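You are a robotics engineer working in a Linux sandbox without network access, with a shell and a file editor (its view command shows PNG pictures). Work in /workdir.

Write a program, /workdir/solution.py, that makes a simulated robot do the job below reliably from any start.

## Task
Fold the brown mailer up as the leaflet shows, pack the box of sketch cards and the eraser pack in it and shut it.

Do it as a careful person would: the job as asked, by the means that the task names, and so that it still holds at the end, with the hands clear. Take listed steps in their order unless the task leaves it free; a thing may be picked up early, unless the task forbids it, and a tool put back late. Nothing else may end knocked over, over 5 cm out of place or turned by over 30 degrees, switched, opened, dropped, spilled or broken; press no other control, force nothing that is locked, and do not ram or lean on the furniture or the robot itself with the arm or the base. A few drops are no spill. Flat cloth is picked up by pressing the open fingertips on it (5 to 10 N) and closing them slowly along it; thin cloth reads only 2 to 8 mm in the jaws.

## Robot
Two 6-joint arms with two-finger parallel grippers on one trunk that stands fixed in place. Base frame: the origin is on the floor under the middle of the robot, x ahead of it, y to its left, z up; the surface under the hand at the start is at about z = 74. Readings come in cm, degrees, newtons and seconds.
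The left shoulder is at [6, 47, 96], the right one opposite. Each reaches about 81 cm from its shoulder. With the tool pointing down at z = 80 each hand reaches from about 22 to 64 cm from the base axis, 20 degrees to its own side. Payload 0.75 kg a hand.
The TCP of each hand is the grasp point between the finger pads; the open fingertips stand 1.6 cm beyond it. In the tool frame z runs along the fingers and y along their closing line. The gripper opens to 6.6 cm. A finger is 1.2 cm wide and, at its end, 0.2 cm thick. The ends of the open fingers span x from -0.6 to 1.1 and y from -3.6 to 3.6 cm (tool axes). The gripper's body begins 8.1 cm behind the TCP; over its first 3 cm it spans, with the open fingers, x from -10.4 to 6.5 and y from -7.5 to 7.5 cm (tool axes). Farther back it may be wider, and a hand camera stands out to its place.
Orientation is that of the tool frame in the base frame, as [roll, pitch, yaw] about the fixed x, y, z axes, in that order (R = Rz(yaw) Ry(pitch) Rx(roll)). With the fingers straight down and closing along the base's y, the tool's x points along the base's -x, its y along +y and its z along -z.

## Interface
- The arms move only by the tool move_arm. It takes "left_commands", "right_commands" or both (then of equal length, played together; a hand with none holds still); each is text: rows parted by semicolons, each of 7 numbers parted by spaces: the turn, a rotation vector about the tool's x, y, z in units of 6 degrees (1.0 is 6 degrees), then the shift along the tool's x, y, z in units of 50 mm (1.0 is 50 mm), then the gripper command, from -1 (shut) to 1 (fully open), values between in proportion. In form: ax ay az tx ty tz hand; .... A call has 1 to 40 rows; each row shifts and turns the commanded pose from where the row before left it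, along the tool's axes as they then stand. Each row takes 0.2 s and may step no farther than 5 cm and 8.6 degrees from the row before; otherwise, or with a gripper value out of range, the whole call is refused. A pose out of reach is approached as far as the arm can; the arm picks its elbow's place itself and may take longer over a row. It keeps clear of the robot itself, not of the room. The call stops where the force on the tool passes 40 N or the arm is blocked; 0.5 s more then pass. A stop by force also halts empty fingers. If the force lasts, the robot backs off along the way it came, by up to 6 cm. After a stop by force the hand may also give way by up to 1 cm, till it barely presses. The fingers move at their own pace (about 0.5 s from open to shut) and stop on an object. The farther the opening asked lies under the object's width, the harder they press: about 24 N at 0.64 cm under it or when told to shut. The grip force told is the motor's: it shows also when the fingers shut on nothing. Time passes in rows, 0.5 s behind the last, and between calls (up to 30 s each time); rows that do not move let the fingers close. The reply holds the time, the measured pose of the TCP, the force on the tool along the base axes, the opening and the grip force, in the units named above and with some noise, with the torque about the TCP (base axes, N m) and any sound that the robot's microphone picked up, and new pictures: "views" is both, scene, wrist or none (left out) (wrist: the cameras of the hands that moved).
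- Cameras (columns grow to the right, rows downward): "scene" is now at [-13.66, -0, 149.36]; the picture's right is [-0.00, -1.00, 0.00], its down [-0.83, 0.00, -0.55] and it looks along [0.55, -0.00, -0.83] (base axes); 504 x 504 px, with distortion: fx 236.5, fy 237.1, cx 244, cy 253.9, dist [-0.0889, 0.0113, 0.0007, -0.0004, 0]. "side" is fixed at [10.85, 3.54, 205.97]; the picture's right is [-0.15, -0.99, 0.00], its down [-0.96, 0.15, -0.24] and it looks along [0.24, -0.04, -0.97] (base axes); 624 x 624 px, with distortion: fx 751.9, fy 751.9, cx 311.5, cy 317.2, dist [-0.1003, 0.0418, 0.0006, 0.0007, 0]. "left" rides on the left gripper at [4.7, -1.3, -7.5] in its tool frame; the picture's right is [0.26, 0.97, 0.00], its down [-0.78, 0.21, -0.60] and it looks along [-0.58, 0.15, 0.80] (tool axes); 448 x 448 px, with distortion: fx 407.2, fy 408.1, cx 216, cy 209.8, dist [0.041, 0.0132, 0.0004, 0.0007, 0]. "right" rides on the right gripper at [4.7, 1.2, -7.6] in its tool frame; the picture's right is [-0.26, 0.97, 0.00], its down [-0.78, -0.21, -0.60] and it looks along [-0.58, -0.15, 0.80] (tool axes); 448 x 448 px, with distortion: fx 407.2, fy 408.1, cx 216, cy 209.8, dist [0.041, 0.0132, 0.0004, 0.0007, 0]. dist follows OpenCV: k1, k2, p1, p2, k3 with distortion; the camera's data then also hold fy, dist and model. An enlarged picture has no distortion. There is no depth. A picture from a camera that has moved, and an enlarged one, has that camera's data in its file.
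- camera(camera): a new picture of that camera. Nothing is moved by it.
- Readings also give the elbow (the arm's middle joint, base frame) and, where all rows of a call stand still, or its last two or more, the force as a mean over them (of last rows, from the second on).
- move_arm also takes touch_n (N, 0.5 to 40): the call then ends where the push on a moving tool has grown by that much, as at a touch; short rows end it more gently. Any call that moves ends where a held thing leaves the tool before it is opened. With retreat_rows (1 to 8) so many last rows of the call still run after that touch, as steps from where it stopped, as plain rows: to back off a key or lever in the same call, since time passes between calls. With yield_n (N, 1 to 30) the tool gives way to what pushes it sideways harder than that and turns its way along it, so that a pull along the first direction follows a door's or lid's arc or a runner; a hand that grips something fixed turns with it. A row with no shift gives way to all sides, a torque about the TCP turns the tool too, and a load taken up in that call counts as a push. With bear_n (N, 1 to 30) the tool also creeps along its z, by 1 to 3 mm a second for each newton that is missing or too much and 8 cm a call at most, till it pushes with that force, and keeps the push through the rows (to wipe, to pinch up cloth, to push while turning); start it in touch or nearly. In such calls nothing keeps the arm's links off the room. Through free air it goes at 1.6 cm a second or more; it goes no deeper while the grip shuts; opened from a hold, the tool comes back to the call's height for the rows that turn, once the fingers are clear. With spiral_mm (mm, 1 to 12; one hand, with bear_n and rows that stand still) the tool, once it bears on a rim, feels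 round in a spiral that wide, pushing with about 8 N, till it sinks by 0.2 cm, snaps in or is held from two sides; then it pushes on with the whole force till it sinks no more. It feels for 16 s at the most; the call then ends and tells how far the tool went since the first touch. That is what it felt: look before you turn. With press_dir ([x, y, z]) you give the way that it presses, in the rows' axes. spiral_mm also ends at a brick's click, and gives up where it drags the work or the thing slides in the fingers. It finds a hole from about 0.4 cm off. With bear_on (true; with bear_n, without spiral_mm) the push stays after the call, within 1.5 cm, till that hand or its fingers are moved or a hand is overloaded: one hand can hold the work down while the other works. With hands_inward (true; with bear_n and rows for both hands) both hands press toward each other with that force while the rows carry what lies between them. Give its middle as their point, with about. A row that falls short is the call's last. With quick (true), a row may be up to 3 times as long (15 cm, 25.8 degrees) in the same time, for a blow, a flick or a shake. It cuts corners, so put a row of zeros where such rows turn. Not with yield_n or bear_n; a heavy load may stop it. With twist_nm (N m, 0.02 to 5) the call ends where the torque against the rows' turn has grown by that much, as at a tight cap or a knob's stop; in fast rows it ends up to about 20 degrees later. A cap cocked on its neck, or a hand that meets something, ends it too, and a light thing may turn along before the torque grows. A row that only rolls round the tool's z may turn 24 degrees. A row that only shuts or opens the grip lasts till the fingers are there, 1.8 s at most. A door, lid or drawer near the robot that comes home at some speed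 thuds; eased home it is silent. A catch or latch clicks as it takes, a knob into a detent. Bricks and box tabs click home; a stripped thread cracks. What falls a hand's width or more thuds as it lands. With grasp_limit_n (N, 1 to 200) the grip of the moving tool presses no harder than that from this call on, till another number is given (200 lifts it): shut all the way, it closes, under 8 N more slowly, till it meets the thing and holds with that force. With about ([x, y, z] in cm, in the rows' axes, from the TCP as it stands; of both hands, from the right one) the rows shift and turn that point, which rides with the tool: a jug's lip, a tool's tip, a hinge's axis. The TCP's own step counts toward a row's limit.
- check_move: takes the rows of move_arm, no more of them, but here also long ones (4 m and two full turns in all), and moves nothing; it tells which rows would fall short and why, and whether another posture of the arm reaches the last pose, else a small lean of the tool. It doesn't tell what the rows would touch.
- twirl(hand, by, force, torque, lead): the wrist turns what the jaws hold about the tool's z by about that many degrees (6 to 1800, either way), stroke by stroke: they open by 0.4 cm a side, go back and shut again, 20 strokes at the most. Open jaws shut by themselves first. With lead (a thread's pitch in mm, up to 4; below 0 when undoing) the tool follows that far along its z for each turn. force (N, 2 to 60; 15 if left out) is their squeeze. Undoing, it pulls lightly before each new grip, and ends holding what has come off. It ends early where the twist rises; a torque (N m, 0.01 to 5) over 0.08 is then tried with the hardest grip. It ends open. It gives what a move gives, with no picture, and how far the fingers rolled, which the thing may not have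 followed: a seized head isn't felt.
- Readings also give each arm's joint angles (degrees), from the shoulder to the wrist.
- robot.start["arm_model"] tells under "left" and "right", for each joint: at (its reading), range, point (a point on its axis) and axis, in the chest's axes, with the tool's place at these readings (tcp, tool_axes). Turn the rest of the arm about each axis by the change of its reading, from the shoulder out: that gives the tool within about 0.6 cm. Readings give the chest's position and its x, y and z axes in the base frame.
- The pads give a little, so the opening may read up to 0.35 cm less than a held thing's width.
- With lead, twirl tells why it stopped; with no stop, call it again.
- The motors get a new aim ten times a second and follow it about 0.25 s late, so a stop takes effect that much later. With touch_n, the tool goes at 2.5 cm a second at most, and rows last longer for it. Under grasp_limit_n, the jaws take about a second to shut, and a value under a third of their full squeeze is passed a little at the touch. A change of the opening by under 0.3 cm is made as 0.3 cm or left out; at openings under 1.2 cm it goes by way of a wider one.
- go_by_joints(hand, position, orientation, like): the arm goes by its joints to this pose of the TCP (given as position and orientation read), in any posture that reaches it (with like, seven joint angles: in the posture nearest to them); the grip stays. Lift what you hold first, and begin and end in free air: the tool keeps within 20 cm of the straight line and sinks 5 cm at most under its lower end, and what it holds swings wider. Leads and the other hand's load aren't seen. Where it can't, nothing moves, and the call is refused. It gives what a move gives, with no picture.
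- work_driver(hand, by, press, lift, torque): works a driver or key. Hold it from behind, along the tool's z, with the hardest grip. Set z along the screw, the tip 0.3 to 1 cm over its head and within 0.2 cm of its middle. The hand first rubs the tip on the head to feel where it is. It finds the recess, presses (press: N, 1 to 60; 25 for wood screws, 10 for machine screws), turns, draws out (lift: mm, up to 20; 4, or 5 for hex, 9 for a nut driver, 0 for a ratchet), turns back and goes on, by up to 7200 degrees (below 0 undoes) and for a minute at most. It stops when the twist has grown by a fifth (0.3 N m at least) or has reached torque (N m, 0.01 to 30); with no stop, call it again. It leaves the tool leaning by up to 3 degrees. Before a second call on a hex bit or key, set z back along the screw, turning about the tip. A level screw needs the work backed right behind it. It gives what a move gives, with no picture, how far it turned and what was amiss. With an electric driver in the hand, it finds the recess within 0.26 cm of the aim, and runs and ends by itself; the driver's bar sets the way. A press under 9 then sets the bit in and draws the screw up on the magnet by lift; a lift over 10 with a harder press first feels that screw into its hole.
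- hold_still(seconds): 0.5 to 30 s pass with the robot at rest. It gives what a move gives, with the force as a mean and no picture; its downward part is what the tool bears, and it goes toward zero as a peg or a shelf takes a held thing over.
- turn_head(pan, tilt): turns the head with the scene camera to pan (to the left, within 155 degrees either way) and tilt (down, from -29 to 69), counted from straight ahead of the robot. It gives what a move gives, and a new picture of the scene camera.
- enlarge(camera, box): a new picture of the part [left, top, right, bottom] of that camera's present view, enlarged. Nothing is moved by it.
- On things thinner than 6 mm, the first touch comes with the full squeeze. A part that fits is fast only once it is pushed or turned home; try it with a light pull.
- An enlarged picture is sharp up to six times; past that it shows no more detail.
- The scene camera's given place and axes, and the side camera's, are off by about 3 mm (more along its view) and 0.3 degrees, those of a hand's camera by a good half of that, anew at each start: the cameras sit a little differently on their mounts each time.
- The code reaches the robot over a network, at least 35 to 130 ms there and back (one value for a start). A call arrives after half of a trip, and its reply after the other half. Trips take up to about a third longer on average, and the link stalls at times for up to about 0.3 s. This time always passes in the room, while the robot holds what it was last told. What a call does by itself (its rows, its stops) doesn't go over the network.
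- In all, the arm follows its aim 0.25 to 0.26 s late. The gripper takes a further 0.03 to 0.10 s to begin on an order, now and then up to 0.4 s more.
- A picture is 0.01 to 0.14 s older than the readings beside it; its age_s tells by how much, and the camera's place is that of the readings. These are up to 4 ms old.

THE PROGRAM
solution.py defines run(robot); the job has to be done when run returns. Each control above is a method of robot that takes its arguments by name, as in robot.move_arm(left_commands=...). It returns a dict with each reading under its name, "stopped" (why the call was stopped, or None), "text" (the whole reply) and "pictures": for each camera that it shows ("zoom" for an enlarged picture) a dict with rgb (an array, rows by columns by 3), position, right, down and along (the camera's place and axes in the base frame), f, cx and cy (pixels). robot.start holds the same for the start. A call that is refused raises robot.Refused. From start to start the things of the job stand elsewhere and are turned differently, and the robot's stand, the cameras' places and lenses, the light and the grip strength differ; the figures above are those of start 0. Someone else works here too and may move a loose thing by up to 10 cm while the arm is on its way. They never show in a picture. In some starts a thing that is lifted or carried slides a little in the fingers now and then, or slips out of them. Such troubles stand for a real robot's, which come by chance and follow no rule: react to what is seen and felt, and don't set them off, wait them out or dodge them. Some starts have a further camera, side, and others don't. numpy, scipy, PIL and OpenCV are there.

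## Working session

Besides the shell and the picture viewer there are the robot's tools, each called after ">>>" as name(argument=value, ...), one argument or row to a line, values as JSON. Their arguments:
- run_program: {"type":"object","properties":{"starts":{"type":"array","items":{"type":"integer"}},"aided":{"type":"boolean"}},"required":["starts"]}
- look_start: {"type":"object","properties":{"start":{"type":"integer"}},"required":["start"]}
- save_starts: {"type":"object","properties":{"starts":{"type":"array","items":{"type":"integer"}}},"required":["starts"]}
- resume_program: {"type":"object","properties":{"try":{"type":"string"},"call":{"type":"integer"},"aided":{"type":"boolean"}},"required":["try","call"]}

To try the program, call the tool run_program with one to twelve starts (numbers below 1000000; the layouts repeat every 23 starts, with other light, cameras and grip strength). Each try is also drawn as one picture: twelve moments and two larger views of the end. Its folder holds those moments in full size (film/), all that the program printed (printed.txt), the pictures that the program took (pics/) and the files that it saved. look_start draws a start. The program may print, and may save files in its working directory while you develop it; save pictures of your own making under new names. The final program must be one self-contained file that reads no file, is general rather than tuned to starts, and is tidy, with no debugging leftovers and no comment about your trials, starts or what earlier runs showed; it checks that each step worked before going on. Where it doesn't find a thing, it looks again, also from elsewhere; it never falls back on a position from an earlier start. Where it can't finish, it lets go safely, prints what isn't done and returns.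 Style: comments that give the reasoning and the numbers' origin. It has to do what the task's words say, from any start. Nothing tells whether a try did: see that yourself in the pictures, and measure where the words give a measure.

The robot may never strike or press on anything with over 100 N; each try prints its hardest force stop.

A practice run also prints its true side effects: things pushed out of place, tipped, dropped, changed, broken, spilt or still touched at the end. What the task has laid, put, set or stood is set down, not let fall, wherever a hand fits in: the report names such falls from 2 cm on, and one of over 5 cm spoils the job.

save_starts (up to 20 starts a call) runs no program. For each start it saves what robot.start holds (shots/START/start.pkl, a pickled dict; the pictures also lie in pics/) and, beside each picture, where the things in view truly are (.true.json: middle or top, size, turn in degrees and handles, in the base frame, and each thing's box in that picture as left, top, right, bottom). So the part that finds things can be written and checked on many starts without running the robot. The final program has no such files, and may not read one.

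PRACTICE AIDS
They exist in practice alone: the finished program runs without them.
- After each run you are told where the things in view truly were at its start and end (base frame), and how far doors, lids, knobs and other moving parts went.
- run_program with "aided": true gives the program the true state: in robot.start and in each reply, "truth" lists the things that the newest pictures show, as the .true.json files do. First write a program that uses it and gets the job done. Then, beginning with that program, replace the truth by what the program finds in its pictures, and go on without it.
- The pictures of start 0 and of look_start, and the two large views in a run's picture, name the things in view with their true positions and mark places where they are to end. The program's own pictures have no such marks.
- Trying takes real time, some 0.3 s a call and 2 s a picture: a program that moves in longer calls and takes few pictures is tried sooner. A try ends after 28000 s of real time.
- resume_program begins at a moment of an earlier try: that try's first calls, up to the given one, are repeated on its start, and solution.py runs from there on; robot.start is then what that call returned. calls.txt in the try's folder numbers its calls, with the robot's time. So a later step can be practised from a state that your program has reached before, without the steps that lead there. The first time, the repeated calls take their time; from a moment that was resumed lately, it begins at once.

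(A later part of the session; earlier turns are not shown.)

```bash
cd /workdir; cat src/c_arm.py
```

```text
# ---------------------------------------------------------------------------
# The arms
# ---------------------------------------------------------------------------

TIP = pose([0.25, 0.0, 1.55])   # the middle of the fingertips, in the tool frame
OPEN = 6.6
DOWN = np.diag([-1.0, 1.0, -1.0])
# Measured on the arms: friction leaves each joint so many degrees behind its aim,
# the arm's weight puts it off by so many more, and it gives one radian to so many N m.
JOINT_LAG = np.array([0.28, 0.66, 0.45, 0.13, 0.12, 0.35])
JOINT_SAG = np.array([0.0, -0.6, 0.1, 0.0, -0.3, 0.0])
JOINT_STIFFNESS = np.array([65, 230, 220, 20, 95, 8])


def aim(side, out=0.0, back=0.0, spin=0.0):
    """A hand's orientation, mirrored for the right hand.

    From fingers down and closing along v, the hand spins about the vertical
    (at -90 the fingers close along u and the hand camera looks inward). Then
    the wrist leans back (to +u) and out (to the hand's own side).
    """
    return turn(X, -side * out) @ turn(Y, back) @ turn(Z, side * spin) @ DOWN


def mirrored(side, T):
    """The pose for either hand that matches the left hand's pose T."""
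    return np.diag([1, side, 1, 1]) @ T @ np.diag([1, side, 1, 1])


def shifted(T, by):
    return pose(by) @ T


class Hand:
    """One arm. Its poses are those of the fingertips' middle, where they truly are."""

    def __init__(self, side, start):
        self.side, self.name = side, NAME[side]
        model = start["arm_model"][self.name]
        chest = pose(start["chest position"], np.array(start["chest axes"]).T)
        # The model lists seven joints, of which one has no axis.
        self.real = [k for k, axis in enumerate(model["axis"]) if norm(axis) > 0.5]
        self.at = np.array(model["at"])[self.real]
        self.limits = np.array(model["range"])[self.real]
        self.points = apply(chest, model["point"])[self.real]
        self.axes = np.array([unit(model["axis"][k]) for k in self.real]) @ chest[:3, :3].T
        tool = Rotation.from_matrix(np.array(model["tool_axes"]).T).as_matrix()
        self.home = chest @ pose(model["tcp"], tool) @ TIP
        self.offsets = np.zeros(6)      # true joint angles minus their readings
        self.mount = np.eye(4)          # the hand camera's true pose in the frame of its given one
        self.opening = start[self.name + "_opening"]
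        self.sag = JOINT_SAG.copy()
        self.barred = []                # poses at which the arm could get no farther
        self.read(start)
        self.adopt(self.forward(self.q_read + self.sag))

    def forward(self, q, jacobian=False):
        T, axes, points = np.eye(4), [], []
        for axis, point, angle in zip(self.axes, self.points, q - self.at):
            axes.append(T[:3, :3] @ axis)
            points.append(apply(T, point))
            T = T @ about(point, turn(axis, angle))
        T = T @ self.home
        if not jacobian:
            return T
        return T, np.vstack([np.cross(axes, T[:3, 3] - np.array(points)).T, np.array(axes).T])

    def inverse(self, goal, q, free=np.ones(6, bool)):
        """The joint angles near q that reach goal, or come closest, with the free joints (damped Newton steps)."""
        # A radian counts as the hand's length; with a joint short, the fingertips' place goes first.
        weight = np.repeat([1, 20 if free.all() else 3], 3)
        for _ in range(60):
            T, J = self.forward(q, True)
            miss = weight * np.r_[goal[:3, 3] - T[:3, 3], np.radians(turn_vector(goal[:3, :3] @ T[:3, :3].T))]
            if norm(miss) < 1e-3:
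                break
            J = J * weight[:, None] * free
            step = np.linalg.solve(J.T @ J + (0.02 + norm(miss)) * np.eye(6), J.T @ miss)
            q = q + np.degrees(step) * min(1.0, 0.3 / np.abs(step).max())
        return q

    def posture(self, goal):
        """The joint angles for goal that lie within the joints' ranges, with the wrist bent down."""
        q = self.q_goal + self.offsets
        for f in shares(4):
            q = self.inverse(between(self.goal, goal, f), q)
        if q[4] < 0:
            q = q * [1, 1, 1, 1, -1, 1] + [0, 0, 0, 180, 0, 180]
        return self.inverse(goal, (q + 180) % 360 - 180)

    def swing(self, goal):
        """Waypoints to goal, on a straight line, that turn the hand the way round that its joints allow."""
        start, first, last = self.goal, self.q_goal + self.offsets, self.posture(goal)
        count = int(np.abs(last - first).max() / 25) + 1
        return [pose(between(start, goal, f)[:3, 3], self.forward(first + (last - first) * f)[:3, :3])
                for f in shares(count)]

    def read(self, reply):
        R = Rotation.from_euler("xyz", reply[self.name + "_orientation"], degrees=True).as_matrix()
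        self.reading = pose(reply[self.name + "_position"], R) @ TIP
        # The pose is given more finely than the joint angles.
        self.q_read = self.inverse(self.reading, np.array(reply[self.name + "_joint angles"])[self.real])
        self.width = reply[self.name + "_opening"]
        self.force = np.array(reply[self.name + "_force"])

    def adopt(self, sent):
        """Go on from the present pose; sent is the pose that the robot takes for commanded."""
        self.sent, self.q_goal = sent, self.q_read
        self.way, self.push = np.zeros(6), np.zeros(3)

    @property
    def now(self):
        return self.forward(self.q_read + self.offsets)

    @property
    def goal(self):
        return self.forward(self.q_goal + self.offsets)

    @property
    def lag(self):
        """From where the fingertips are to where they are meant to be."""
        return self.goal[:3, 3] - self.now[:3, 3]

    def command(self, goal, opening, push):
        """The pose to ask for, so that the fingertips get to goal and push with a force there.

        Each joint is aimed ahead by its friction, its sag and its share of the push.
        """
        q = self.inverse(goal, self.q_goal + self.offsets) - self.offsets
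        kept = np.clip(q, self.limits[:, 0] + 3, self.limits[:, 1] - 3)
        if 0 < np.abs(q - kept).max() < 12:         # a little less turn is better than a row that falls short
            q = self.inverse(goal, kept + self.offsets, kept == q) - self.offsets
        self.way = np.clip(self.way + (q - self.q_goal) / 0.1, -1, 1)       # the way each joint last turned
        torques = push @ self.forward(q + self.offsets, True)[1][:3] / 100
        self.q_goal, self.opening, self.push = q, opening, push
        return self.forward(q + self.sag + JOINT_LAG * self.way + np.degrees(torques / JOINT_STIFFNESS))


def row(A, B, opening):
    """The row of move_arm that takes the fingertips from A to B."""
    step = TIP @ inv(A) @ B @ inv(TIP)
    return [*turn_vector(step[:3, :3]) / 6, *step[:3, 3] / 5, np.clip(2 * opening / OPEN - 1, -1, 1)]


def split(starts, aims):
    """Add aims (for each hand a pose and an opening) in between, as a row may span 5 cm and 8.6 degrees."""
    parted = []
    for ends in aims:
        rows = [row(A, *end) for A, end in zip(starts, ends)]
        parts = 1 + int(max(max(norm(r[:3]) / 1.4, norm(r[3:6]) / 0.97) for r in rows))
        parted += [[(between(A, B, f), opening) for A, (B, opening) in zip(starts, ends)] for f in shares(parts)]
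        starts = [B for B, _ in ends]
    return parted


def finger(T, opening, way):
    """The hand's pose that puts one finger, the one on the side of the direction way, at T."""
    return T @ pose([0, -np.sign(T[:3, 1] @ way) * opening / 2, 0])


class Arms:
    """Both arms, moved together."""

    def __init__(self, robot):
        self.robot = robot
        self.hands = {s: Hand(s, robot.start) for s in SIDES}
        self.carrying = None            # the side of a hand that carries a thing
        self.cramped = False            # whether a row has fallen short, at a joint's end or the robot's body
        self.adrift = set(SIDES)        # the sides whose commanded poses are not known exactly

    def __getitem__(self, side):
        return self.hands[side]

    def move(self, paths, grip=None, push=None, speed=3.5, rest=0, free=False, **options):
        """Move the hands through their waypoints together, by up to speed cm a row.

        paths gives each moving side a pose or a list of them. grip gives sides the
        opening, and push the force that they are to exert, as one value or one for
        each waypoint; both last till they are changed. After a move that ends free,
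        what is left of the miss is taken for sag.
        """
        def listed(value):
            return value if isinstance(value, list) else [value]

        grip, push = grip or {}, push or {}
        sides = [s for s in SIDES if s in paths or s in grip or s in push]
        tracks = {s: [[self[s].goal] + listed(paths.get(s, [])), [self[s].push] + listed(push.get(s, [])),
                      [self[s].opening] + listed(grip.get(s, []))] for s in sides}
        rows = {s: [] for s in sides}
        for k in range(max(2, *(len(p) for s in sides for p in tracks[s])) - 1):
            ends = {s: [p[min(i, len(p) - 1)] for p in tracks[s] for i in (k, k + 1)] for s in sides}
            # A row takes at most 6 N more push, 2.5 cm of the jaws' way (their own pace) and 6.5 degrees of turn.
            count = max(max(norm(B[:3, 3] - A[:3, 3]) / speed, norm(G - F) / 6, abs(b - a) / 2.5,
                            norm(turn_vector(A[:3, :3].T @ B[:3, :3])) / min(6.5, 8 * speed))
                        for A, B, F, G, a, b in ends.values())
            count = max(1, int(np.ceil(count - 1e-6)))
            for s, (A, B, F, G, a, b) in ends.items():
                rows[s] += [(between(A, B, f), a + (b - a) * f, F + (G - F) * f) for f in shares(count)]
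        reply = self.play({s: r + r[-1:] * (rest + free) for s, r in rows.items()}, options)
        for s in sides if free else ():
            self[s].sag = self[s].sag + 0.4 * np.clip(self[s].q_goal - self[s].q_read, -0.6, 0.6)
        return reply

    def play(self, stages, options):
        """Send stages (pose, opening, push) as rows, 40 to a call."""
        sides = list(stages)
        aims = [[(self[s].command(*stage[k]), stage[k][1]) for k, s in enumerate(sides)]
                for stage in zip(*stages.values())]
        for _ in range(60):
            aims = split([self[s].sent for s in sides], aims)
            batch, commands = aims[:40], {}
            for k, s in enumerate(sides):
                starts = [self[s].sent] + [r[k][0] for r in batch]
                commands[NAME[s] + "_commands"] = "; ".join(
                    " ".join("%.5f" % n for n in row(A, *r[k])) for A, r in zip(starts, batch))
            try:
                reply = self.robot.move_arm(**commands, **options)
            except self.robot.Refused as refusal:
                for s in sides:
                    self[s].adopt(self[s].sent)
                raise Trouble("a move was refused: %s" % refusal)
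            for hand in self.hands.values():
                hand.read(reply)
            why = reply["stopped"] or ""
            # Card that springs off a finger ends the call as a lost load does; the rows go on from there.
            sprung = re.match(r"stopped in row (\d+).*left the tool", why)
            for k, s in enumerate(sides):
                self[s].sent = self[s].reading if why else batch[-1][k][0]
            short = [text for key, text in reply.items() if key.startswith(("left hand", "right hand"))]
            self.adrift.update(SIDES if why or short else ())
            self.cramped |= bool(short)
            if short or why and (self.carrying or not sprung):
                for s in sides:
                    self[s].adopt(self[s].reading)
                    self[s].barred += [self[s].now] if short else []
                raise Trouble("a move was cut short: %s" % (why or short[0]))
            for s in set(SIDES) - set(sides) if sprung else ():
                self.renew_hold(s)
            aims = aims[int(sprung.group(1)) - 1 if sprung else 40:]
            if not aims:
                return reply
        raise Trouble("a move was stopped again and again")

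    def renew_hold(self, side):
        """A stop may also take the push off a hand that stands still; a firm one shows above the joints' friction."""
        hand, push = self[side], self[side].push
        if norm(push) > 10 and -hand.force @ unit(push) < 0.5 * norm(push):
            hand.sent = hand.reading
            self.play({side: [(hand.goal, hand.opening, f * push) for f in shares(3)]}, {})

    def settle(self, *sides):
        """At the start and after a stop, the commanded poses lie up to 1 cm from where they are noted.

        A move by the joints, however short, puts that right: it ends with the pose that is read as the commanded one.
        """
        for s in sorted(self.adrift.intersection(sides)):
            hand, like = self[s], np.zeros(7)
            T, like[hand.real] = hand.forward(hand.q_read + hand.sag) @ inv(TIP), hand.q_read
            angles = Rotation.from_matrix(T[:3, :3]).as_euler("xyz", degrees=True)
            try:
                hand.read(self.robot.go_by_joints(hand=hand.name, position=T[:3, 3].tolist(),
                                                  orientation=angles.tolist(), like=like.tolist()))
            except self.robot.Refused:
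                hand.adopt(T @ TIP)         # the next best guess: the command lies above the reading by the sag
            else:
                hand.adopt(hand.reading)
                self.adrift.discard(s)
```

```bash
cd /workdir; cat src/g_fold.py
```

```text
# ---------------------------------------------------------------------------
# Folding the tray. A crease springs back to about 0.6 of the angle at which it
# was held for 12 s, so whatever is to stay upright is first bent far beyond.
# Poses are worked out for the left side and mirrored for the right.
# ---------------------------------------------------------------------------

SET_TIME = 14           # seconds for which a crease is held
END = {"front": -1, "back": 1}      # the sign of u at each of these walls


def blend(x, table):
    """Interpolate the rows of a table by its first column."""
    table = np.array(table, float)
    return [np.interp(x, table[:, 0], column) for column in table[:, 1:].T]


def steps(a, b, size=10):
    """Angles from a to b, so close that the straight lines between them keep within 1 mm of a crease's arc."""
    return list(np.linspace(a, b, int(np.ceil(abs(b - a) / size)) + 1))


def edgewise(end, swivel):
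    """A hand that pinches a flat panel from its left edge; the wrist swivels toward the given end."""
    return turn(Z, -end * swivel) @ np.array([[end, 0, 0], [0, 0, -1], [0, end, 0]])


class Fold(Sight):
    """The steps that make a tray of the blank. Each ends by noting the angles that it expects."""

    def locked(self, side):
        return side in self.latched and self.angles["outer", side] > 80

    def drag(self, goal):
        """Move the mailer to the pose goal, with a hand pressed on each side of it.

        It is first slid and then turned between the hands: about a fingertip that stands still it hardly turns.
        """
        def spot(s):
            if self.locked(s):
                return pose([-2.5, s * 9.0, RIM_TOP], aim(s, 24, -5, 90))
            if self.angles["outer", s] > 12:
                return pose([-1.7, s * 4.5, CARD], aim(s, 22, -8, 90))
            return pose([4 if self.angles["back"] < 10 else 0, s * 13, CARD], aim(s, 18, 0, 0))     # under its middle

        def at(s, M):
            """Over the flat blank the hands need not turn with it."""
            return M @ spot(s) if self.angles["front"] > 30 else pose((M @ spot(s))[:3, 3], spot(s)[:3, :3])

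        middle, press = (spot(LEFT) + spot(RIGHT))[:3, 3] / 2, -7 * Z
        slid = shifted(self.M, apply(goal, middle) - apply(self.M, middle))
        above = {s: self.along(s, 0, 3 * self.locked(s), 8) for s in SIDES}
        self.come({s: [shifted(at(s, self.M), f * above[s]) for f in (1, 1 / 8)] for s in SIDES}, 0)
        self.arms.move({s: [at(s, self.M)] * 2 for s in SIDES}, push={s: [0 * Z, press] for s in SIDES}, speed=0.5)
        for A, B in ((self.M, slid), (slid, between(slid, goal, 1.2))):     # the fingertips slip by a fifth of a turn
            way = {s: (at(s, B) - at(s, A))[:3, 3] for s in SIDES}
            # The table's friction, some 3 N, would hold the soft arms back by a centimetre.
            self.arms.move({s: [at(s, between(A, B, f)) for f in shares(4)] for s in SIDES}, speed=0.8,
                           push={s: press + 3 * way[s] / max(1, norm(way[s])) for s in SIDES})
        slack = {s: shifted(self.arms[s].goal, -self.arms[s].lag * [1, 1, 0]) for s in SIDES}
        self.leave({s: [T, T, shifted(T, above[s] / 8), shifted(T, above[s])] for s, T in slack.items()},
                   push={s: [press, 0 * Z] for s in SIDES})
        self.M = goal

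    def pry_ear(self, side, name):
        """Raise a flat ear by the friction of a fingertip on its cut edge.

        Nothing gets under board that lies flat. Bent by 44 degrees, the ear's end stays about 1.4 cm up.
        """
        opening, force, top, outward = 4.2, 3.5, 44, self.along(side, 0, 1, 0)

        def at(angle, beyond=0.0):
            tip = apply(about([0, EAR_V, CARD / 2], turn(X, angle)), [END[name] * 8.0, 14.42 + beyond, 0.0])
            return finger(self.place(side, *tip, aim(side, 10 - 0.57 * angle, 0, 0)), opening, outward)

        self.hold(-side, self.place(-side, END[name] * 8.3, 6, CARD, aim(-side, 25, 0, -90)), 3.0)
        self.come({side: [shifted(at(0, 0.6), 8 * Z), shifted(at(0, 0.6), Z)]}, opening)
        self.arms.move({side: [at(0, 0.6), at(0, 0.6), at(0), at(0)]}, speed=0.3,
                       push={side: [0 * Z, -2 * Z, -2 * Z, -force * outward]})
        angles = steps(0, top, 4)
        self.arms.move({side: [at(a) for a in angles]}, speed=0.25,
                       push={side: [self.along(side, 0, -force * cos(a), -force * sin(a)) for a in angles]})
        self.arms.move({side: [at(top), at(top, 1.0)]}, push={side: 0 * Z}, speed=0.5)
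        self.leave({side: [shifted(at(top, 1.5), 6 * Z)]})
        self.unhold(-side)

    def raise_wall(self, side, name):
        """Get a finger under the ear that is pried up, pinch it, and swing the front or back wall up by it."""
        end, ear, first, peak = END[name], (name + " ear", LEFT), max(0, self.angles[name]), 135
        grasp = [3.7, 1.6]              # the fingertips' distance from the wall's crease and from the ear's

        def bend(wall):
            """The ear's angle that keeps the hand above the table."""
            return np.interp(wall, (30, 60, 90, 150), (29, 17, 2, -28))

        @noted(self, lambda wall: {name: wall, (ear[0], side): bend(wall)})
        def at(wall):
            F = panel_frames({name: wall, ear: bend(wall)})[ear]
            tip = [end * (HALF_U + grasp[0]), EAR_V + grasp[1], CARD / 2]
            return self.M @ mirrored(side, F @ pose(tip, edgewise(end, 36)))

        @noted(self, lambda wall, angle, *more: {name: max(wall, first), (ear[0], side): angle})
        def scoop(wall, angle, u, depth, opening, under=0.0):
            """The lower finger under the ear. It rises on its way in: pushed along the table, it would jam."""
            tip = folded(ear, {name: max(wall, first), ear: angle}, end * u, EAR_V + depth, -CARD / 2 - under)
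            tip[2] = max(tip[2], np.interp(depth, (4.6, 6.3), (0.6, 0.4)))
            return finger(pose(apply(self.M, tip * [1, side, 1]), at(taken)[:3, :3]), opening, -Z)

        def load(wall):
            """What the wall's crease resists with."""
            return 2.5 * self.along(side, -end * sin(wall), 0, cos(wall))

        taken = max(30, first)
        # The other hand holds the floor down, leaning away from the wall's swing, near the end of its reach.
        v, R = (0, aim(-side, 0, -30, 0)) if name == "back" else (1, aim(-side, 0, -17, 180))
        self.hold(-side, self.place(-side, -1, v + side * self.lane / 4, CARD, R), OPEN)
        start = scoop(0, 0, 8.4, 6.3, 3.5, 0.5)
        self.come({side: [shifted(start, 8 * Z), shifted(start, 0.8 * Z)]}, 3.5)
        self.arms.move({side: [start, scoop(0, 0, 8.4, 4.6, 3.5, 0.5), scoop(0, 20, 8.5, 4.3, 3.5, 0.3),
                               scoop(0, 36, 8.7, 4.0, 3.5, 0.1), scoop(0, 38, 9.6, 1.6, 3.5, 0.1),
                               scoop(4, 36, 9.6, 1.6, 2.2), scoop(16, 33, 9.6, 1.6, 1.5),
                               scoop(30, 30, 9.6, 1.6, 1.3), at(taken)]},
                       grip={side: [3.5] * 5 + [2.2, 1.5, 1.3, 0]},
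                       push={side: [0 * Z] * 5 + [load(0), load(taken)]}, speed=0.4, rest=2)
        self.expect_card(side)
        for a, b in ((taken, max(taken, 55)), (max(taken, 55), 90)):
            self.arms.move({side: [at(w) for w in steps(a, b)]}, push={side: [load(w) for w in steps(a, b)]}, speed=0.6)
            # The ear slips in the fingers while it lines up with them.
            u, v, w = apply(inv(self.M), self.arms[side].now[:3, 3]) * [end, side, 1] - [HALF_U, EAR_V, CARD / 2]
            grasp[:] = u * cos(b) + w * sin(b), v / cos(bend(b))
        self.expect_card(side)
        self.arms.move({side: at(90)}, push={side: -3 * Z})     # from here on this hand keeps the floor down itself
        self.unhold(-side)
        self.arms.move({side: [at(w) for w in steps(90, peak)]}, speed=0.6)
        self.robot.hold_still(seconds=5)
        self.arms.move({side: [at(w) for w in steps(peak, 75)]}, speed=0.6)
        self.arms.move({side: [at(75)] * 2}, push={side: 0 * Z}, grip={side: [0, 3.5]}, rest=1)
        self.leave({side: [at(75) @ pose(-8 * Z)]})
        self.angles[name], self.angles[ear[0], side] = 72, 0

    def set_wall(self, name, goal):
        """Slide the mailer to goal by a raised wall's ears, then bend the wall so far over that it stays upright."""
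        end, ear, first, peak = END[name], (name + " ear", LEFT), self.angles[name], 161
        bent, least = {s: self.angles[ear[0], s] for s in SIDES}, np.interp(first, (60, 90), (15, -10))

        def bend(side, wall):
            """The ears turn back as the wall goes down, which keeps the wrists above the table."""
            return np.interp(wall, (min(first, 95), 120, 160), (np.clip(bent[side], least, 15), -26, -44))

        @noted(self, lambda side, wall: {name: wall, **{(ear[0], s): bend(s, wall) for s in SIDES}})
        def at(side, wall):
            F = panel_frames({name: wall, ear: bend(side, wall)})[ear]
            return self.M @ mirrored(side, F @ pose([end * (HALF_U + 3.7), EAR_V + 1.3, CARD / 2], edgewise(end, 33)))

        def swing(a, b):
            self.arms.move({s: [at(s, w) for w in steps(a, b)] for s in SIDES}, speed=0.6,
                           push={s: [-np.interp(w, (85, 110, 150), (0, 3, 6)) * Z for w in steps(a, b)] for s in SIDES})

        self.come({s: [shifted(at(s, first) @ pose(-7 * Z), 5 * Z), at(s, first) @ pose(-6 * Z)] for s in SIDES}, 3.8)
        self.arms.move({s: at(s, first) for s in SIDES}, speed=1.2)
        self.pinch(*SIDES)
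        start, ways = self.M, []
        for f in shares(4):
            self.M = between(start, goal, f)
            ways.append({s: at(s, first) for s in SIDES})
        self.arms.move({s: [way[s] for way in ways] for s in SIDES}, speed=0.7)
        swing(first, peak)
        self.robot.hold_still(seconds=SET_TIME)
        swing(peak, 92)
        self.arms.move({}, grip={s: 3.5 for s in SIDES}, push={s: 0 * Z for s in SIDES}, rest=2)
        # The hands rise before they back out, as their cameras hang lower than the top of the easel's foot.
        self.leave({s: [shifted(at(s, 92), 3 * Z), shifted(at(s, 92) @ pose(-7 * Z), 4 * Z)] for s in SIDES})
        self.angles.update({name: 91, **{(ear[0], s): -15 for s in SIDES}})

    def hold_floor(self, side):
        """Hold the tray down from inside, leaning out of the other hand's way."""
        self.hold(side, self.place(side, -1.7, 3.2, CARD, aim(side, 22, -8, 90)))

    def fold_ear(self, side, name):
        """Sweep an ear round with one finger and pinch it flat against its wall; it springs back to a right angle."""
        end, ear, wall = END[name], (name + " ear", LEFT), self.angles[name]

        def gap(bend):
            """The other finger passes the wall's end with 1.5 cm to spare, then keeps just outside the wall."""
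            return np.interp(bend, (45, 75, 100, 120, 150), (4.4, 5.4, 5.2, 3.6, 2.3))

        @noted(self, lambda bend: {(ear[0], side): max(bend, 0)})
        def at(bend):
            height, radius, lean = blend(bend, ((60, 1.5, 4.0, 45), (140, 2.9, 2.8, 59 if name == "back" else 45)))
            tip = folded(ear, {name: wall, ear: bend}, end * (HALF_U + height), EAR_V + radius, -CARD)
            tip[2] = max(tip[2], 1.3)
            # At first the hand leans away from the robot's plate, and in the end as the wall does.
            back = np.interp(bend, (0, 60, 120), (12 if name == "front" else 0, 0, end * (90 - wall)))
            R = turn(Y, back) @ aim(LEFT, lean, 0, -90)
            return self.M @ mirrored(side, finger(pose(tip, R), gap(bend), -end * X))

        def sweep(a, b):
            bends = steps(a, b, 15)
            self.arms.move({side: [at(b) for b in bends]}, grip={side: [gap(b) for b in bends]}, speed=0.8)

        first = min(self.angles[ear[0], side], 60) - 25
        wide = shifted(at(first), self.along(side, 0.3 + 1.6 * end, 0, 0))      # well behind the ear's far end
        self.come({side: [shifted(wide @ pose(-6 * Z), 5 * Z), wide @ pose(-5 * Z)]}, gap(0))
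        self.arms.move({side: wide}, speed=1)
        self.expect_at(side, within=1.2)
        sweep(first, 90)
        self.expect_at(side, within=1.8)
        sweep(90, 150)
        self.expect_at(side, within=1.5)
        self.arms.move({}, grip={side: 0}, rest=3)
        sweep(150, 75)
        self.leave({side: [at(75) @ pose(-9 * Z)]})
        self.angles[ear[0], side] = 92

    def lift_side(self, side):
        """Bend a side wall up, so that it stays well clear of the table.

        The other hand tilts the blank by its front wall, to let a finger in under the edge.
        """
        other, opening, top = -side, 3.5, 85

        @noted(self, lambda angle, *more: {("outer", side): angle})
        def at(angle, beyond=0.0):
            radius, lean = blend(angle, ((0, 9.9, 42), (40, 8.8, 40), (85, 8.5, 25)))
            tip = [-3.2, HALF_V + (radius + beyond) * cos(angle), max(0.4, radius * sin(angle))]
            return finger(self.place(side, *tip, aim(side, lean, 0, 0)), opening, -Z)

        wall = self.place(other, -HALF_U - 2.7 * cos(self.angles["front"]), 2.5, 2.8, aim(other, 10, 0, 90))
        tilted = shifted(about(wall[:3, 3], turn(self.along(side, side, 0, 0), 3)) @ wall, 1.5 * Z)
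        self.come({other: [shifted(wall, 8 * Z), shifted(wall, 3.5 * Z)],
                   side: [shifted(at(0, 2.6), 8 * Z), shifted(at(0, 2.6), 2 * Z)]}, opening)
        self.arms.move({other: wall, side: at(0, 2.6)}, speed=1)
        self.pinch(other)
        self.arms.move({other: tilted}, speed=0.4)
        self.arms.move({side: at(0)}, speed=0.5)
        self.arms.move({side: [at(10), at(20)], other: wall}, push={other: [0 * Z, -6 * Z]}, speed=0.5)
        self.arms.move({side: [at(a) for a in steps(20, top)]}, speed=0.8)
        self.arms.move({side: [at(a) for a in steps(top, 30)] + [at(30) @ pose(-5 * Z)]}, speed=1.5)
        self.arms.move({}, grip={other: opening}, push={other: 0 * Z}, rest=1)
        self.leave({s: [shifted(self.arms[s].goal, 8 * Z)] for s in SIDES})
        self.angles["outer", side] = 37

    def roll_side(self, side):
        """Stand a side wall up, roll its inner half over the ears and latch it.

        The upper finger leads the inner wall round; from half way the lower one holds the outer wall upright.
        A waypoint holds the wall's angle, the inner wall's roll, where along it the upper finger is,
        the hand's lean and twist, and the opening.
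        """
        def creases(wall, roll, side=LEFT):
            rim = np.interp(roll, (0, 20, 113, 180), (0, 11, 99, 95))       # the rim's crease gives first
            return {("outer", side): wall, ("rim", side): rim, ("inner", side): roll - rim}

        def touch(wall, roll, u=0.0):
            """Half way the finger leads nearer to the crease, so that the lower one passes 2 cm outside the rim."""
            radius = np.interp(roll, (20, 35, 87, 113), (4.1, 3.5, 3.5, 4.1))
            return folded(("inner", LEFT), creases(wall, roll), u, 15.3 + radius, -CARD)

        @noted(self, lambda wall, roll, *more: creases(wall, roll, side))
        def at(wall, roll, u, lean, twist, opening):
            T = pose(touch(wall, roll, u), aim(LEFT, lean, 0, twist - 180))
            return self.M @ mirrored(side, finger(T, opening, Z - Y))

        def upright(roll):
            _, v, w = touch(90, roll)
            lean = np.clip(np.degrees(np.arctan2(w - 3.2, 9.5 - v)), 0, 30)
            twist = np.interp(lean, (15, 30), (0, 24))
            span = np.interp(roll, (61, 87, 100), (12, 10.2, 9.5)) - v      # to where the lower finger is to be
            return 90, roll, -2.4, lean, twist, min(OPEN, span / cos(lean) / cos(twist))

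        first, inward = min(self.angles["outer", side], 60) - 12, 0 * Z
        bent = self.angles["rim", side] + self.angles["inner", side]
        if bent < 20:           # the fingers begin side by side, to keep the hand's body off the table
            rising = (first, 0, -2.4, 50, 85, 1.3), (first + 20, 15, -2.4, 48, 75, 1.3), (90, 20, -2.4, 36, 40, OPEN)
        elif bent < 65:         # a wall that is bent already is met farther in, and gives by some 25 degrees more
            rising = (first, bent, -2.4, 30, 48, OPEN), (90, bent + 25, -2.4, 30, 24, OPEN)
        else:                   # sprung back from a full roll, it is so limp that the lower finger has to stand it up
            rising, inward = ((first + 5, 114, 0.2, 40, 50, OPEN), upright(102)), self.along(side, 0, -3, 0)
        way = [(a, *blend(a, rising)) for a in steps(rising[0][0], 90)]
        rolling = [upright(max(roll, way[-1][1])) for roll in steps(35, 165, 13)]
        start = at(*way[0])
        self.latched.discard(side)
        self.hold_floor(-side)
        self.come({side: [shifted(start, self.along(side, 0, 5, 8)), shifted(start, self.along(side, 0, 4, 0))]},
                  way[0][-1])
        for part in (way, rolling[:5], rolling[5:8], rolling[8:]):
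            # The lower finger has to rub down the outer wall, against about 7 N.
            self.arms.move({side: [at(*p) for p in part]}, grip={side: [p[-1] for p in part]}, speed=0.6,
                           push={side: [inward - np.interp(p[1], (90, 135), (0, 7)) * Z for p in part]})
            self.expect_at(side, within=3)
        self.latch_side(side)
        self.unhold(-side)
        self.angles.update({("outer", side): 89.5, ("rim", side): 84, ("inner", side): 95})

    def latch_side(self, side):
        """Pinch the wall that the fingers have rolled in till its tabs click into the floor, and let go."""
        def rocked(lean):
            return self.place(side, -2.4, 8.97, 1.3, aim(side, lean, 0, 180))

        self.arms.move({side: rocked(-3)}, grip={side: 2.0}, push={side: 0 * Z}, speed=0.4)
        # The tabs drag on the floor on their way to the slots: rocking the pinch with a light lift gets them on.
        for _ in range(3):
            self.arms.move({}, grip={side: 0}, rest=1)
            self.arms.move({side: rocked(5)}, push={side: 2 * Z}, speed=0.25, rest=2)
            if self.arms[side].width < 1.2:         # two walls with an ear between them
                self.latched.add(side)
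                break
            self.arms.move({side: rocked(-3)}, grip={side: self.arms[side].width + 0.3}, push={side: 0 * Z}, speed=0.4)
        self.arms.move({side: rocked(-6)}, push={side: -6 * Z}, speed=0.25, rest=2)
        self.arms.move({side: rocked(0)}, grip={side: 1.6}, push={side: 0 * Z}, rest=2)
        self.arms.move({}, grip={side: 3}, rest=1)
        self.leave({side: [rocked(0) @ pose(-10 * Z)]})
```

```bash
cd /workdir; cat src/i_lid.py src/j_job.py src/z_run.py
```

```text
# ---------------------------------------------------------------------------
# Shutting the lid. Wings and tuck flap are bent no more than needed, since it
# is their spring against the walls that keeps the lid down.
# ---------------------------------------------------------------------------

def leaning(back):
    """A left hand whose fingers close along u; it leans out, away from the hand that holds the box."""
    return turn(Y, back) @ aim(LEFT, np.interp(back, (-25, 0), (14, 24)), 0, -90)


class Lid(Pack):
    """Folds the tuck flap and the wings, and shuts the lid."""

    def bend_flap(self, side):
        """Pinch the tuck flap by its end and turn it in; from 118 degrees it springs back to half of that."""
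        first, peak = self.angles["tuck"], 118

        @noted(self, lambda bend: {"tuck": bend})
        def at(bend):
            F = panel_frames({**self.angles, "tuck": bend})["tuck"]
            return self.M @ mirrored(side, F @ pose([TUCK_U + 2.5, 6.0, CARD / 2], edgewise(1, 35)))

        self.hold_rim(-side, -2, 8.95)
        self.come({side: [at(first) @ pose(-7 * Z), at(first) @ pose(-4 * Z)]}, 3.5)
        self.arms.move({side: at(first)}, speed=1.2)
        self.pinch(side)
        self.arms.move({side: [at(b) for b in steps(first, peak) + steps(peak, 58)]}, speed=0.8)
        self.arms.move({}, grip={side: 3}, rest=1)
        self.leave({side: [at(58) @ pose(-7 * Z)]})
        self.unhold(-side)
        self.angles["tuck"] = 57

    def wings_in(self, goal):
        """Pinch both wings, turn them in and lower the lid by them, till the side walls keep them in.

        At a lid angle of 58 degrees the fingers are just above the walls; let go, the lid rises to about 30.
        """
        wing, lid, low = ("wing", LEFT), self.angles["lid"], 58
        bent = {s: self.angles["wing", s] for s in SIDES}

        @noted(self, lambda side, bend, lid: {("wing", side): bend, "lid": lid})
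        def at(side, bend, lid):
            tip = folded(wing, {**self.angles, "lid": lid, wing: bend}, 18.7, WING_V + 3.0)
            F = panel_frames({**self.angles, "lid": lid, wing: min(bend, 85)})[wing]      # the hands must not meet
            return self.M @ mirrored(side, pose(tip, F[:3, :3] @ edgewise(-1, -53 - 0.25 * lid)))

        self.come({s: [at(s, bent[s], lid) @ pose(-7 * Z), at(s, bent[s], lid) @ pose(-4 * Z)] for s in SIDES}, 3.5)
        self.arms.move({s: at(s, bent[s], lid) for s in SIDES}, speed=1.2)
        self.pinch(*SIDES)
        self.M = goal           # the wrists need room between the box and the robot
        self.arms.move({s: at(s, bent[s], 0) for s in SIDES}, speed=0.6)
        self.arms.move({s: [at(s, b, 0) for b in np.linspace(bent[s], 92, 11)] for s in SIDES}, speed=0.6)
        self.expect_card(*SIDES)
        lids = steps(0, low)
        # The lid's crease resists more the farther it is bent.
        loads = [-np.interp(a, (0, 20, 50), (0, 2, 4)) * self.along(LEFT, cos(a + 22), 0, sin(a + 22)) for a in lids]
        self.arms.move({s: [at(s, 92, a) for a in lids] for s in SIDES}, push={s: loads for s in SIDES}, speed=0.6)
        self.robot.hold_still(seconds=SET_TIME)
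        self.arms.move({}, push={s: 0 * Z for s in SIDES})
        self.arms.move({}, grip={s: 1.6 for s in SIDES}, rest=1)
        out = {s: at(s, 92, low) @ pose(-3.5 * Z) for s in SIDES}
        self.leave({s: [out[s], shifted(out[s], self.along(s, 0, 6, 2))] for s in SIDES})
        self.angles.update({"lid": 30, "tuck": 48, **{("wing", s): 79 for s in SIDES}})

    def spots(self, lid, bend, radius):
        """Where the two fingers touch the outer faces of lid and flap."""
        angles = {**self.angles, "lid": lid, "tuck": bend}
        return folded("lid", angles, TUCK_U - 3, 2, -CARD / 2), folded("tuck", angles, TUCK_U + radius, 2, -CARD / 2)

    def on_lid(self, side, lid, opening=5.5):
        """The hand with one finger on the lid and the other clear in front of the box."""
        T = pose(self.spots(lid, 90, 3)[0], leaning(np.interp(lid, (73, 80, 90), (-22, -15, -12))))
        return self.M @ mirrored(side, finger(T, opening, X))

    def tuck_in(self, side):
        """Take the corner between lid and flap in the fingers, steer the flap behind the front wall and press down.

        The flap's tip passes the wall's top at a lid angle of 67 degrees, and has to be bent by 101 then;
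        a bend of 118 leaves the finger 1 cm to spare.
        """
        lid, bend, hand = self.angles["lid"], self.angles["tuck"], self.arms[side]
        level = max(52, lid)            # here the flap still swings clear of the wall
        trim = np.zeros(3)

        def gap(*state):
            return min(6.2, norm(np.subtract(*self.spots(*state))))

        @noted(self, lambda lid, bend, radius: {"lid": lid, "tuck": bend})
        def at(*state):
            A, B = self.spots(*state)
            lean = min(np.interp(state[0], (30, 52), (-6, 4)), np.degrees(np.arctan2(B[2] - A[2], A[0] - B[0])))
            return shifted(self.M @ mirrored(side, finger(pose(B, leaning(lean)), gap(*state), -X)), trim)

        def go(states, inward, down):
            """The creases' resistance varies, so the hand's miss is made good in the next move."""
            self.arms.move({side: [at(*p) for p in states]}, grip={side: [gap(*p) for p in states]},
                           push={side: self.along(side, inward, 0, -down)}, speed=0.5)
            self.expect_at(side, within=2)
            trim[:] = np.clip(hand.lag, [0, 0, -0.3], [0.8, 0, 1.2])

        start = at(lid, bend, 1.2)
        self.come({side: [shifted(start, 3.5 * Z), shifted(start, 1.2 * Z)]}, gap(lid, bend, 1.2))
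        self.arms.move({side: [start, start]}, push={side: [0 * Z, -3 * Z]}, speed=0.5)
        go([(a, bend + 25, 1.2) for a in steps(lid, level, 7)], 0, 3)       # the finger's push bends the flap on
        level = min(62, level + 7 * trim[2])        # a hand that is 1 cm low has the lid 7 degrees farther down
        self.angles.update({"lid": level, "tuck": bend + 18, **{("wing", s): 88 for s in SIDES}})
        self.hold_rim(-side, -0.5, 9.15)        # only now is the lid low enough for the other hand
        self.follow()
        go([(level, bend + 22, 2.4), (level, bend + 22, 3.4)], 0, 2)
        go([(level, b, 3.4) for b in steps(bend + 22, 118, 8)], 1.8, 2)
        go([(a, 118, 3.4) for a in steps(level, 64, 5)], 1, 3.5)
        go([(a, 114, 3.4) for a in steps(64, 73, 4)], 0, 5.5)
        # The flap's finger rises before it opens, or it would catch on the front wall.
        self.arms.move({side: [shifted(self.on_lid(side, 73, opening), trim * Z) for opening in (3.8, 5.5)]},
                       grip={side: [3.8, 5.5]}, speed=0.5)
        self.press_lid(side, 73)
        self.unhold(-side)
        self.unhold(side)

    def press_lid(self, side, first):
        """Press the lid home from the angle first, and keep it there till its crease has set."""
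        lids = steps(first, 90, 6)
        self.arms.move({side: [self.on_lid(side, a) for a in lids]}, speed=0.4, rest=2,
                       push={side: [-np.interp(a, (80, 90), (5, 9)) * Z for a in lids]})
        self.angles.update({"lid": 90, "tuck": 90})
        self.expect_at(side, within=1.3)
        self.robot.hold_still(seconds=SET_TIME)

    def raise_lid(self, side):
        """The flap has come down outside the front wall: hook the shut fingers under its edge and lift the lid by it.

        The flap straightens under the load; the wings' friction keeps the lid where it is left.
        """
        top, R = 46, aim(side, 50, 0, 0)

        @noted(self, lambda lid, *more: {"lid": lid, "tuck": 10})
        def at(lid, v=5.5):
            """Leaning as they do, the fingers meet the flap's edge 2.5 cm above their tips."""
            u, _, w = folded("tuck", {**self.angles, "lid": lid, "tuck": 10}, TUCK_U + 2.4, 0)
            return self.place(side, u, v, w - 2.5, R)

        under = self.place(side, -HALF_U - 2, 5.5, 2.5, R)
        self.hold_rim(-side, -0.5, 9.15)
        self.come({side: [shifted(under, self.along(side, 0, 7, 9)), shifted(under, self.along(side, 0, 5, 1))]}, 0)
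        self.arms.move({side: [under] + [at(a) for a in steps(max(80, self.angles["lid"]), top, 7)]}, speed=0.6)
        self.leave({side: [at(top + 12, 10), at(top + 12, 13)]}, speed=1.5)
        self.unhold(-side)
        self.angles.update({"lid": top + 4, "tuck": 45})

    def press_again(self, side):
        """The flap is in, but the lid stands proud."""
        start = self.on_lid(side, self.angles["lid"])
        self.come({side: [shifted(start, 5 * Z), shifted(start, 1.2 * Z)]}, 5.5)
        self.press_lid(side, self.angles["lid"])
        self.unhold(side)


# ---------------------------------------------------------------------------
# The job, in the leaflet's order
# ---------------------------------------------------------------------------

WORK_X = 39.5           # here the hands clear both the robot's plate and the easel
BACK_X = 33.5           # here the lid, laid over toward the robot, just clears the plate
SHUTTING_PLACE = flat_pose(47.5, -1.5, TABLE, 0)        # leaves the wrists room between the box and the robot


class Job(Lid):
    """Chooses each step by the shape that the mailer is seen in."""

    def until(self, done, step, creases=(), tries=7):
        """Repeat a step till a new look shows it done; creases are those that it may have moved."""
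        for _ in range(tries):
            if done():
                return
            try:
                step()
            except Trouble as trouble:
                print("Looking again, as %s." % trouble)
                self.withdraw()
            self.look(creases)
        if not done():
            raise Trouble("a step did not work in %d tries" % tries)

    def station(self, x):
        """The mailer square to the robot, at the distance x."""
        return flat_pose(x, self.lane, TABLE, 0)

    def bring(self, goal):
        """Get the mailer square to the robot, where both hands have room; tells whether it had to be moved."""
        def there():
            """After an arm has run out of room, the first check allows only about what a drag leaves."""
            shift, slew = (0.8, 2.5) if self.arms.cramped else (1.6, 4.5)
            self.arms.cramped = False
            return norm(self.M[:3, 3] - goal[:3, 3]) < shift and abs(yaw_of(self.M)) < slew

        before = self.M
        self.until(there, lambda: self.drag(goal), tries=4)
        return self.M is not before

    def clear_away(self, item):
        def waits():
            self.find(item)
            A, B = item.pose, self.waiting_place(item)
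            return norm(A[:2, 3] - B[:2, 3]) < 3 and not item.on_edge

        self.until(waits, lambda: self.set_aside(item))

    def stand_wall(self, name):
        """Raise a wall at one place and set it at another; both hands can take it from 55 degrees on."""
        first, then = ((self.station(self.first_x), self.station(BACK_X)) if name == "back"
                       else (self.station(WORK_X), self.folding_place))

        def step():
            self.bring(first if self.angles[name] < 50 or norm((self.M - then)[:3, 3]) > 1.6 else then)
            if self.angles[name] >= 55:
                return self.set_wall(name, then)
            if self.angles[name] < 6:
                self.pry_ear(RIGHT, name)
            self.raise_wall(RIGHT, name)

        self.until(lambda: self.angles[name] > 85, step, [name] + [(name + " ear", s) for s in SIDES])

    def fold_ears(self, side):
        def open_ears():
            return [name for name in END if self.angles[name + " ear", side] < 78]

        def step():
            self.bring(self.folding_place)
            self.hold_floor(-side)
            for name in open_ears():
                self.follow()           # an ear's long lever may turn the tray about the finger that holds it
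                self.fold_ear(side, name)
            self.unhold(-side)

        self.until(lambda: not open_ears(), step, [(name + " ear", side) for name in END])

    def lock_side(self, side):
        """From 27 degrees on, a side wall's edge is high enough for the hand that rolls it."""
        def step():
            self.bring(self.folding_place)
            (self.lift_side if self.angles["outer", side] < 27 else self.roll_side)(side)

        self.until(lambda: self.locked(side) and self.angles["rim", side] + self.angles["inner", side] > 165,
                   step, [("outer", side), ("inner", side)])

    def pack_item(self, item):
        def packed():
            self.find(item)
            u, v, _ = apply(inv(self.M) @ item.pose, CORNERS * item.size).T
            # It has to lie flat, and clear of where the wings and the flap come down.
            return not item.on_edge and np.abs(v).max() < 8.0 and -4.8 < u.min() and u.max() < 6.4

        def step():
            if self.bring(self.station(WORK_X)):
                self.find(item)         # it may have gone along
            self.pack(item)

        self.until(packed, step)

    def shut(self):
        def wings_held():
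            return self.angles["lid"] > 18 and min(self.angles["wing", s] for s in SIDES) > 65

        def flap_inside():
            u, _, w = folded("tuck", self.angles, 27.3, 0)      # its tip
            return u > -HALF_U - 0.6 and w < 4.8

        def step():
            if flap_inside():
                self.press_again(RIGHT)
            elif wings_held():
                self.bring(SHUTTING_PLACE)
                # Beyond 62 degrees the flap can no longer swing in over the front wall.
                (self.raise_lid if self.angles["lid"] > 62 else self.tuck_in)(RIGHT)
            elif self.angles["tuck"] < 35:
                self.bring(self.station(WORK_X))
                self.bend_flap(RIGHT)
            else:
                if norm(self.M[:3, 3] - SHUTTING_PLACE[:3, 3]) > 2:
                    self.bring(self.station(WORK_X))
                self.wings_in(SHUTTING_PLACE)

        self.until(lambda: self.angles["lid"] > 87 and flap_inside(), step,
                   ["lid", "tuck"] + [("wing", s) for s in SIDES], tries=9)

    def prepare(self):
        self.calibrate()
        self.survey()
        # The work stays on the robot's middle line, or right of it where the easel stands near. The left hand can
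        # follow it by 5.5 cm, and by 3 more where it leans out, as it does to fold the ears and the side walls.
        self.lane, more = np.clip(self.easel_y - 34, -5.5, 0), np.clip(self.easel_y - 28.5, -3, 0)
        self.folding_place = shifted(self.station(WORK_X), [more / 3, more, 0])
        self.first_x = float(np.clip(self.M[0, 3] + 1, 32.5, 34))       # the flat lid must stop short of the leaflet

    def stages(self):
        """The things are first taken out of the way: they lie where the hands have to work."""
        items = make_items()
        return ([("finding the mailer", self.prepare)]
                + [("setting %s aside" % item.name, partial(self.clear_away, item)) for item in items]
                + [("standing the %s wall up" % name, partial(self.stand_wall, name)) for name in ("back", "front")]
                + [("folding the %s ears in" % NAME[s], partial(self.fold_ears, s)) for s in SIDES]
                + [("rolling the %s wall in" % NAME[s], partial(self.lock_side, s)) for s in SIDES]
                + [("packing %s" % item.name, partial(self.pack_item, item)) for item in items]
                + [("shutting the lid", self.shut)])


def run(robot):
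    job = Job(robot)
    stages = job.stages()
    for k, (_, stage) in enumerate(stages):
        try:
            stage()
        except Exception as trouble:        # whatever it is, the hands have to let go and get clear
                job.withdraw()
            print("Stopped, as %s. Not done: %s." % (trouble, "; ".join(what for what, _ in stages[k:])))
            return
    print("The mailer is folded, packed and shut.")
```

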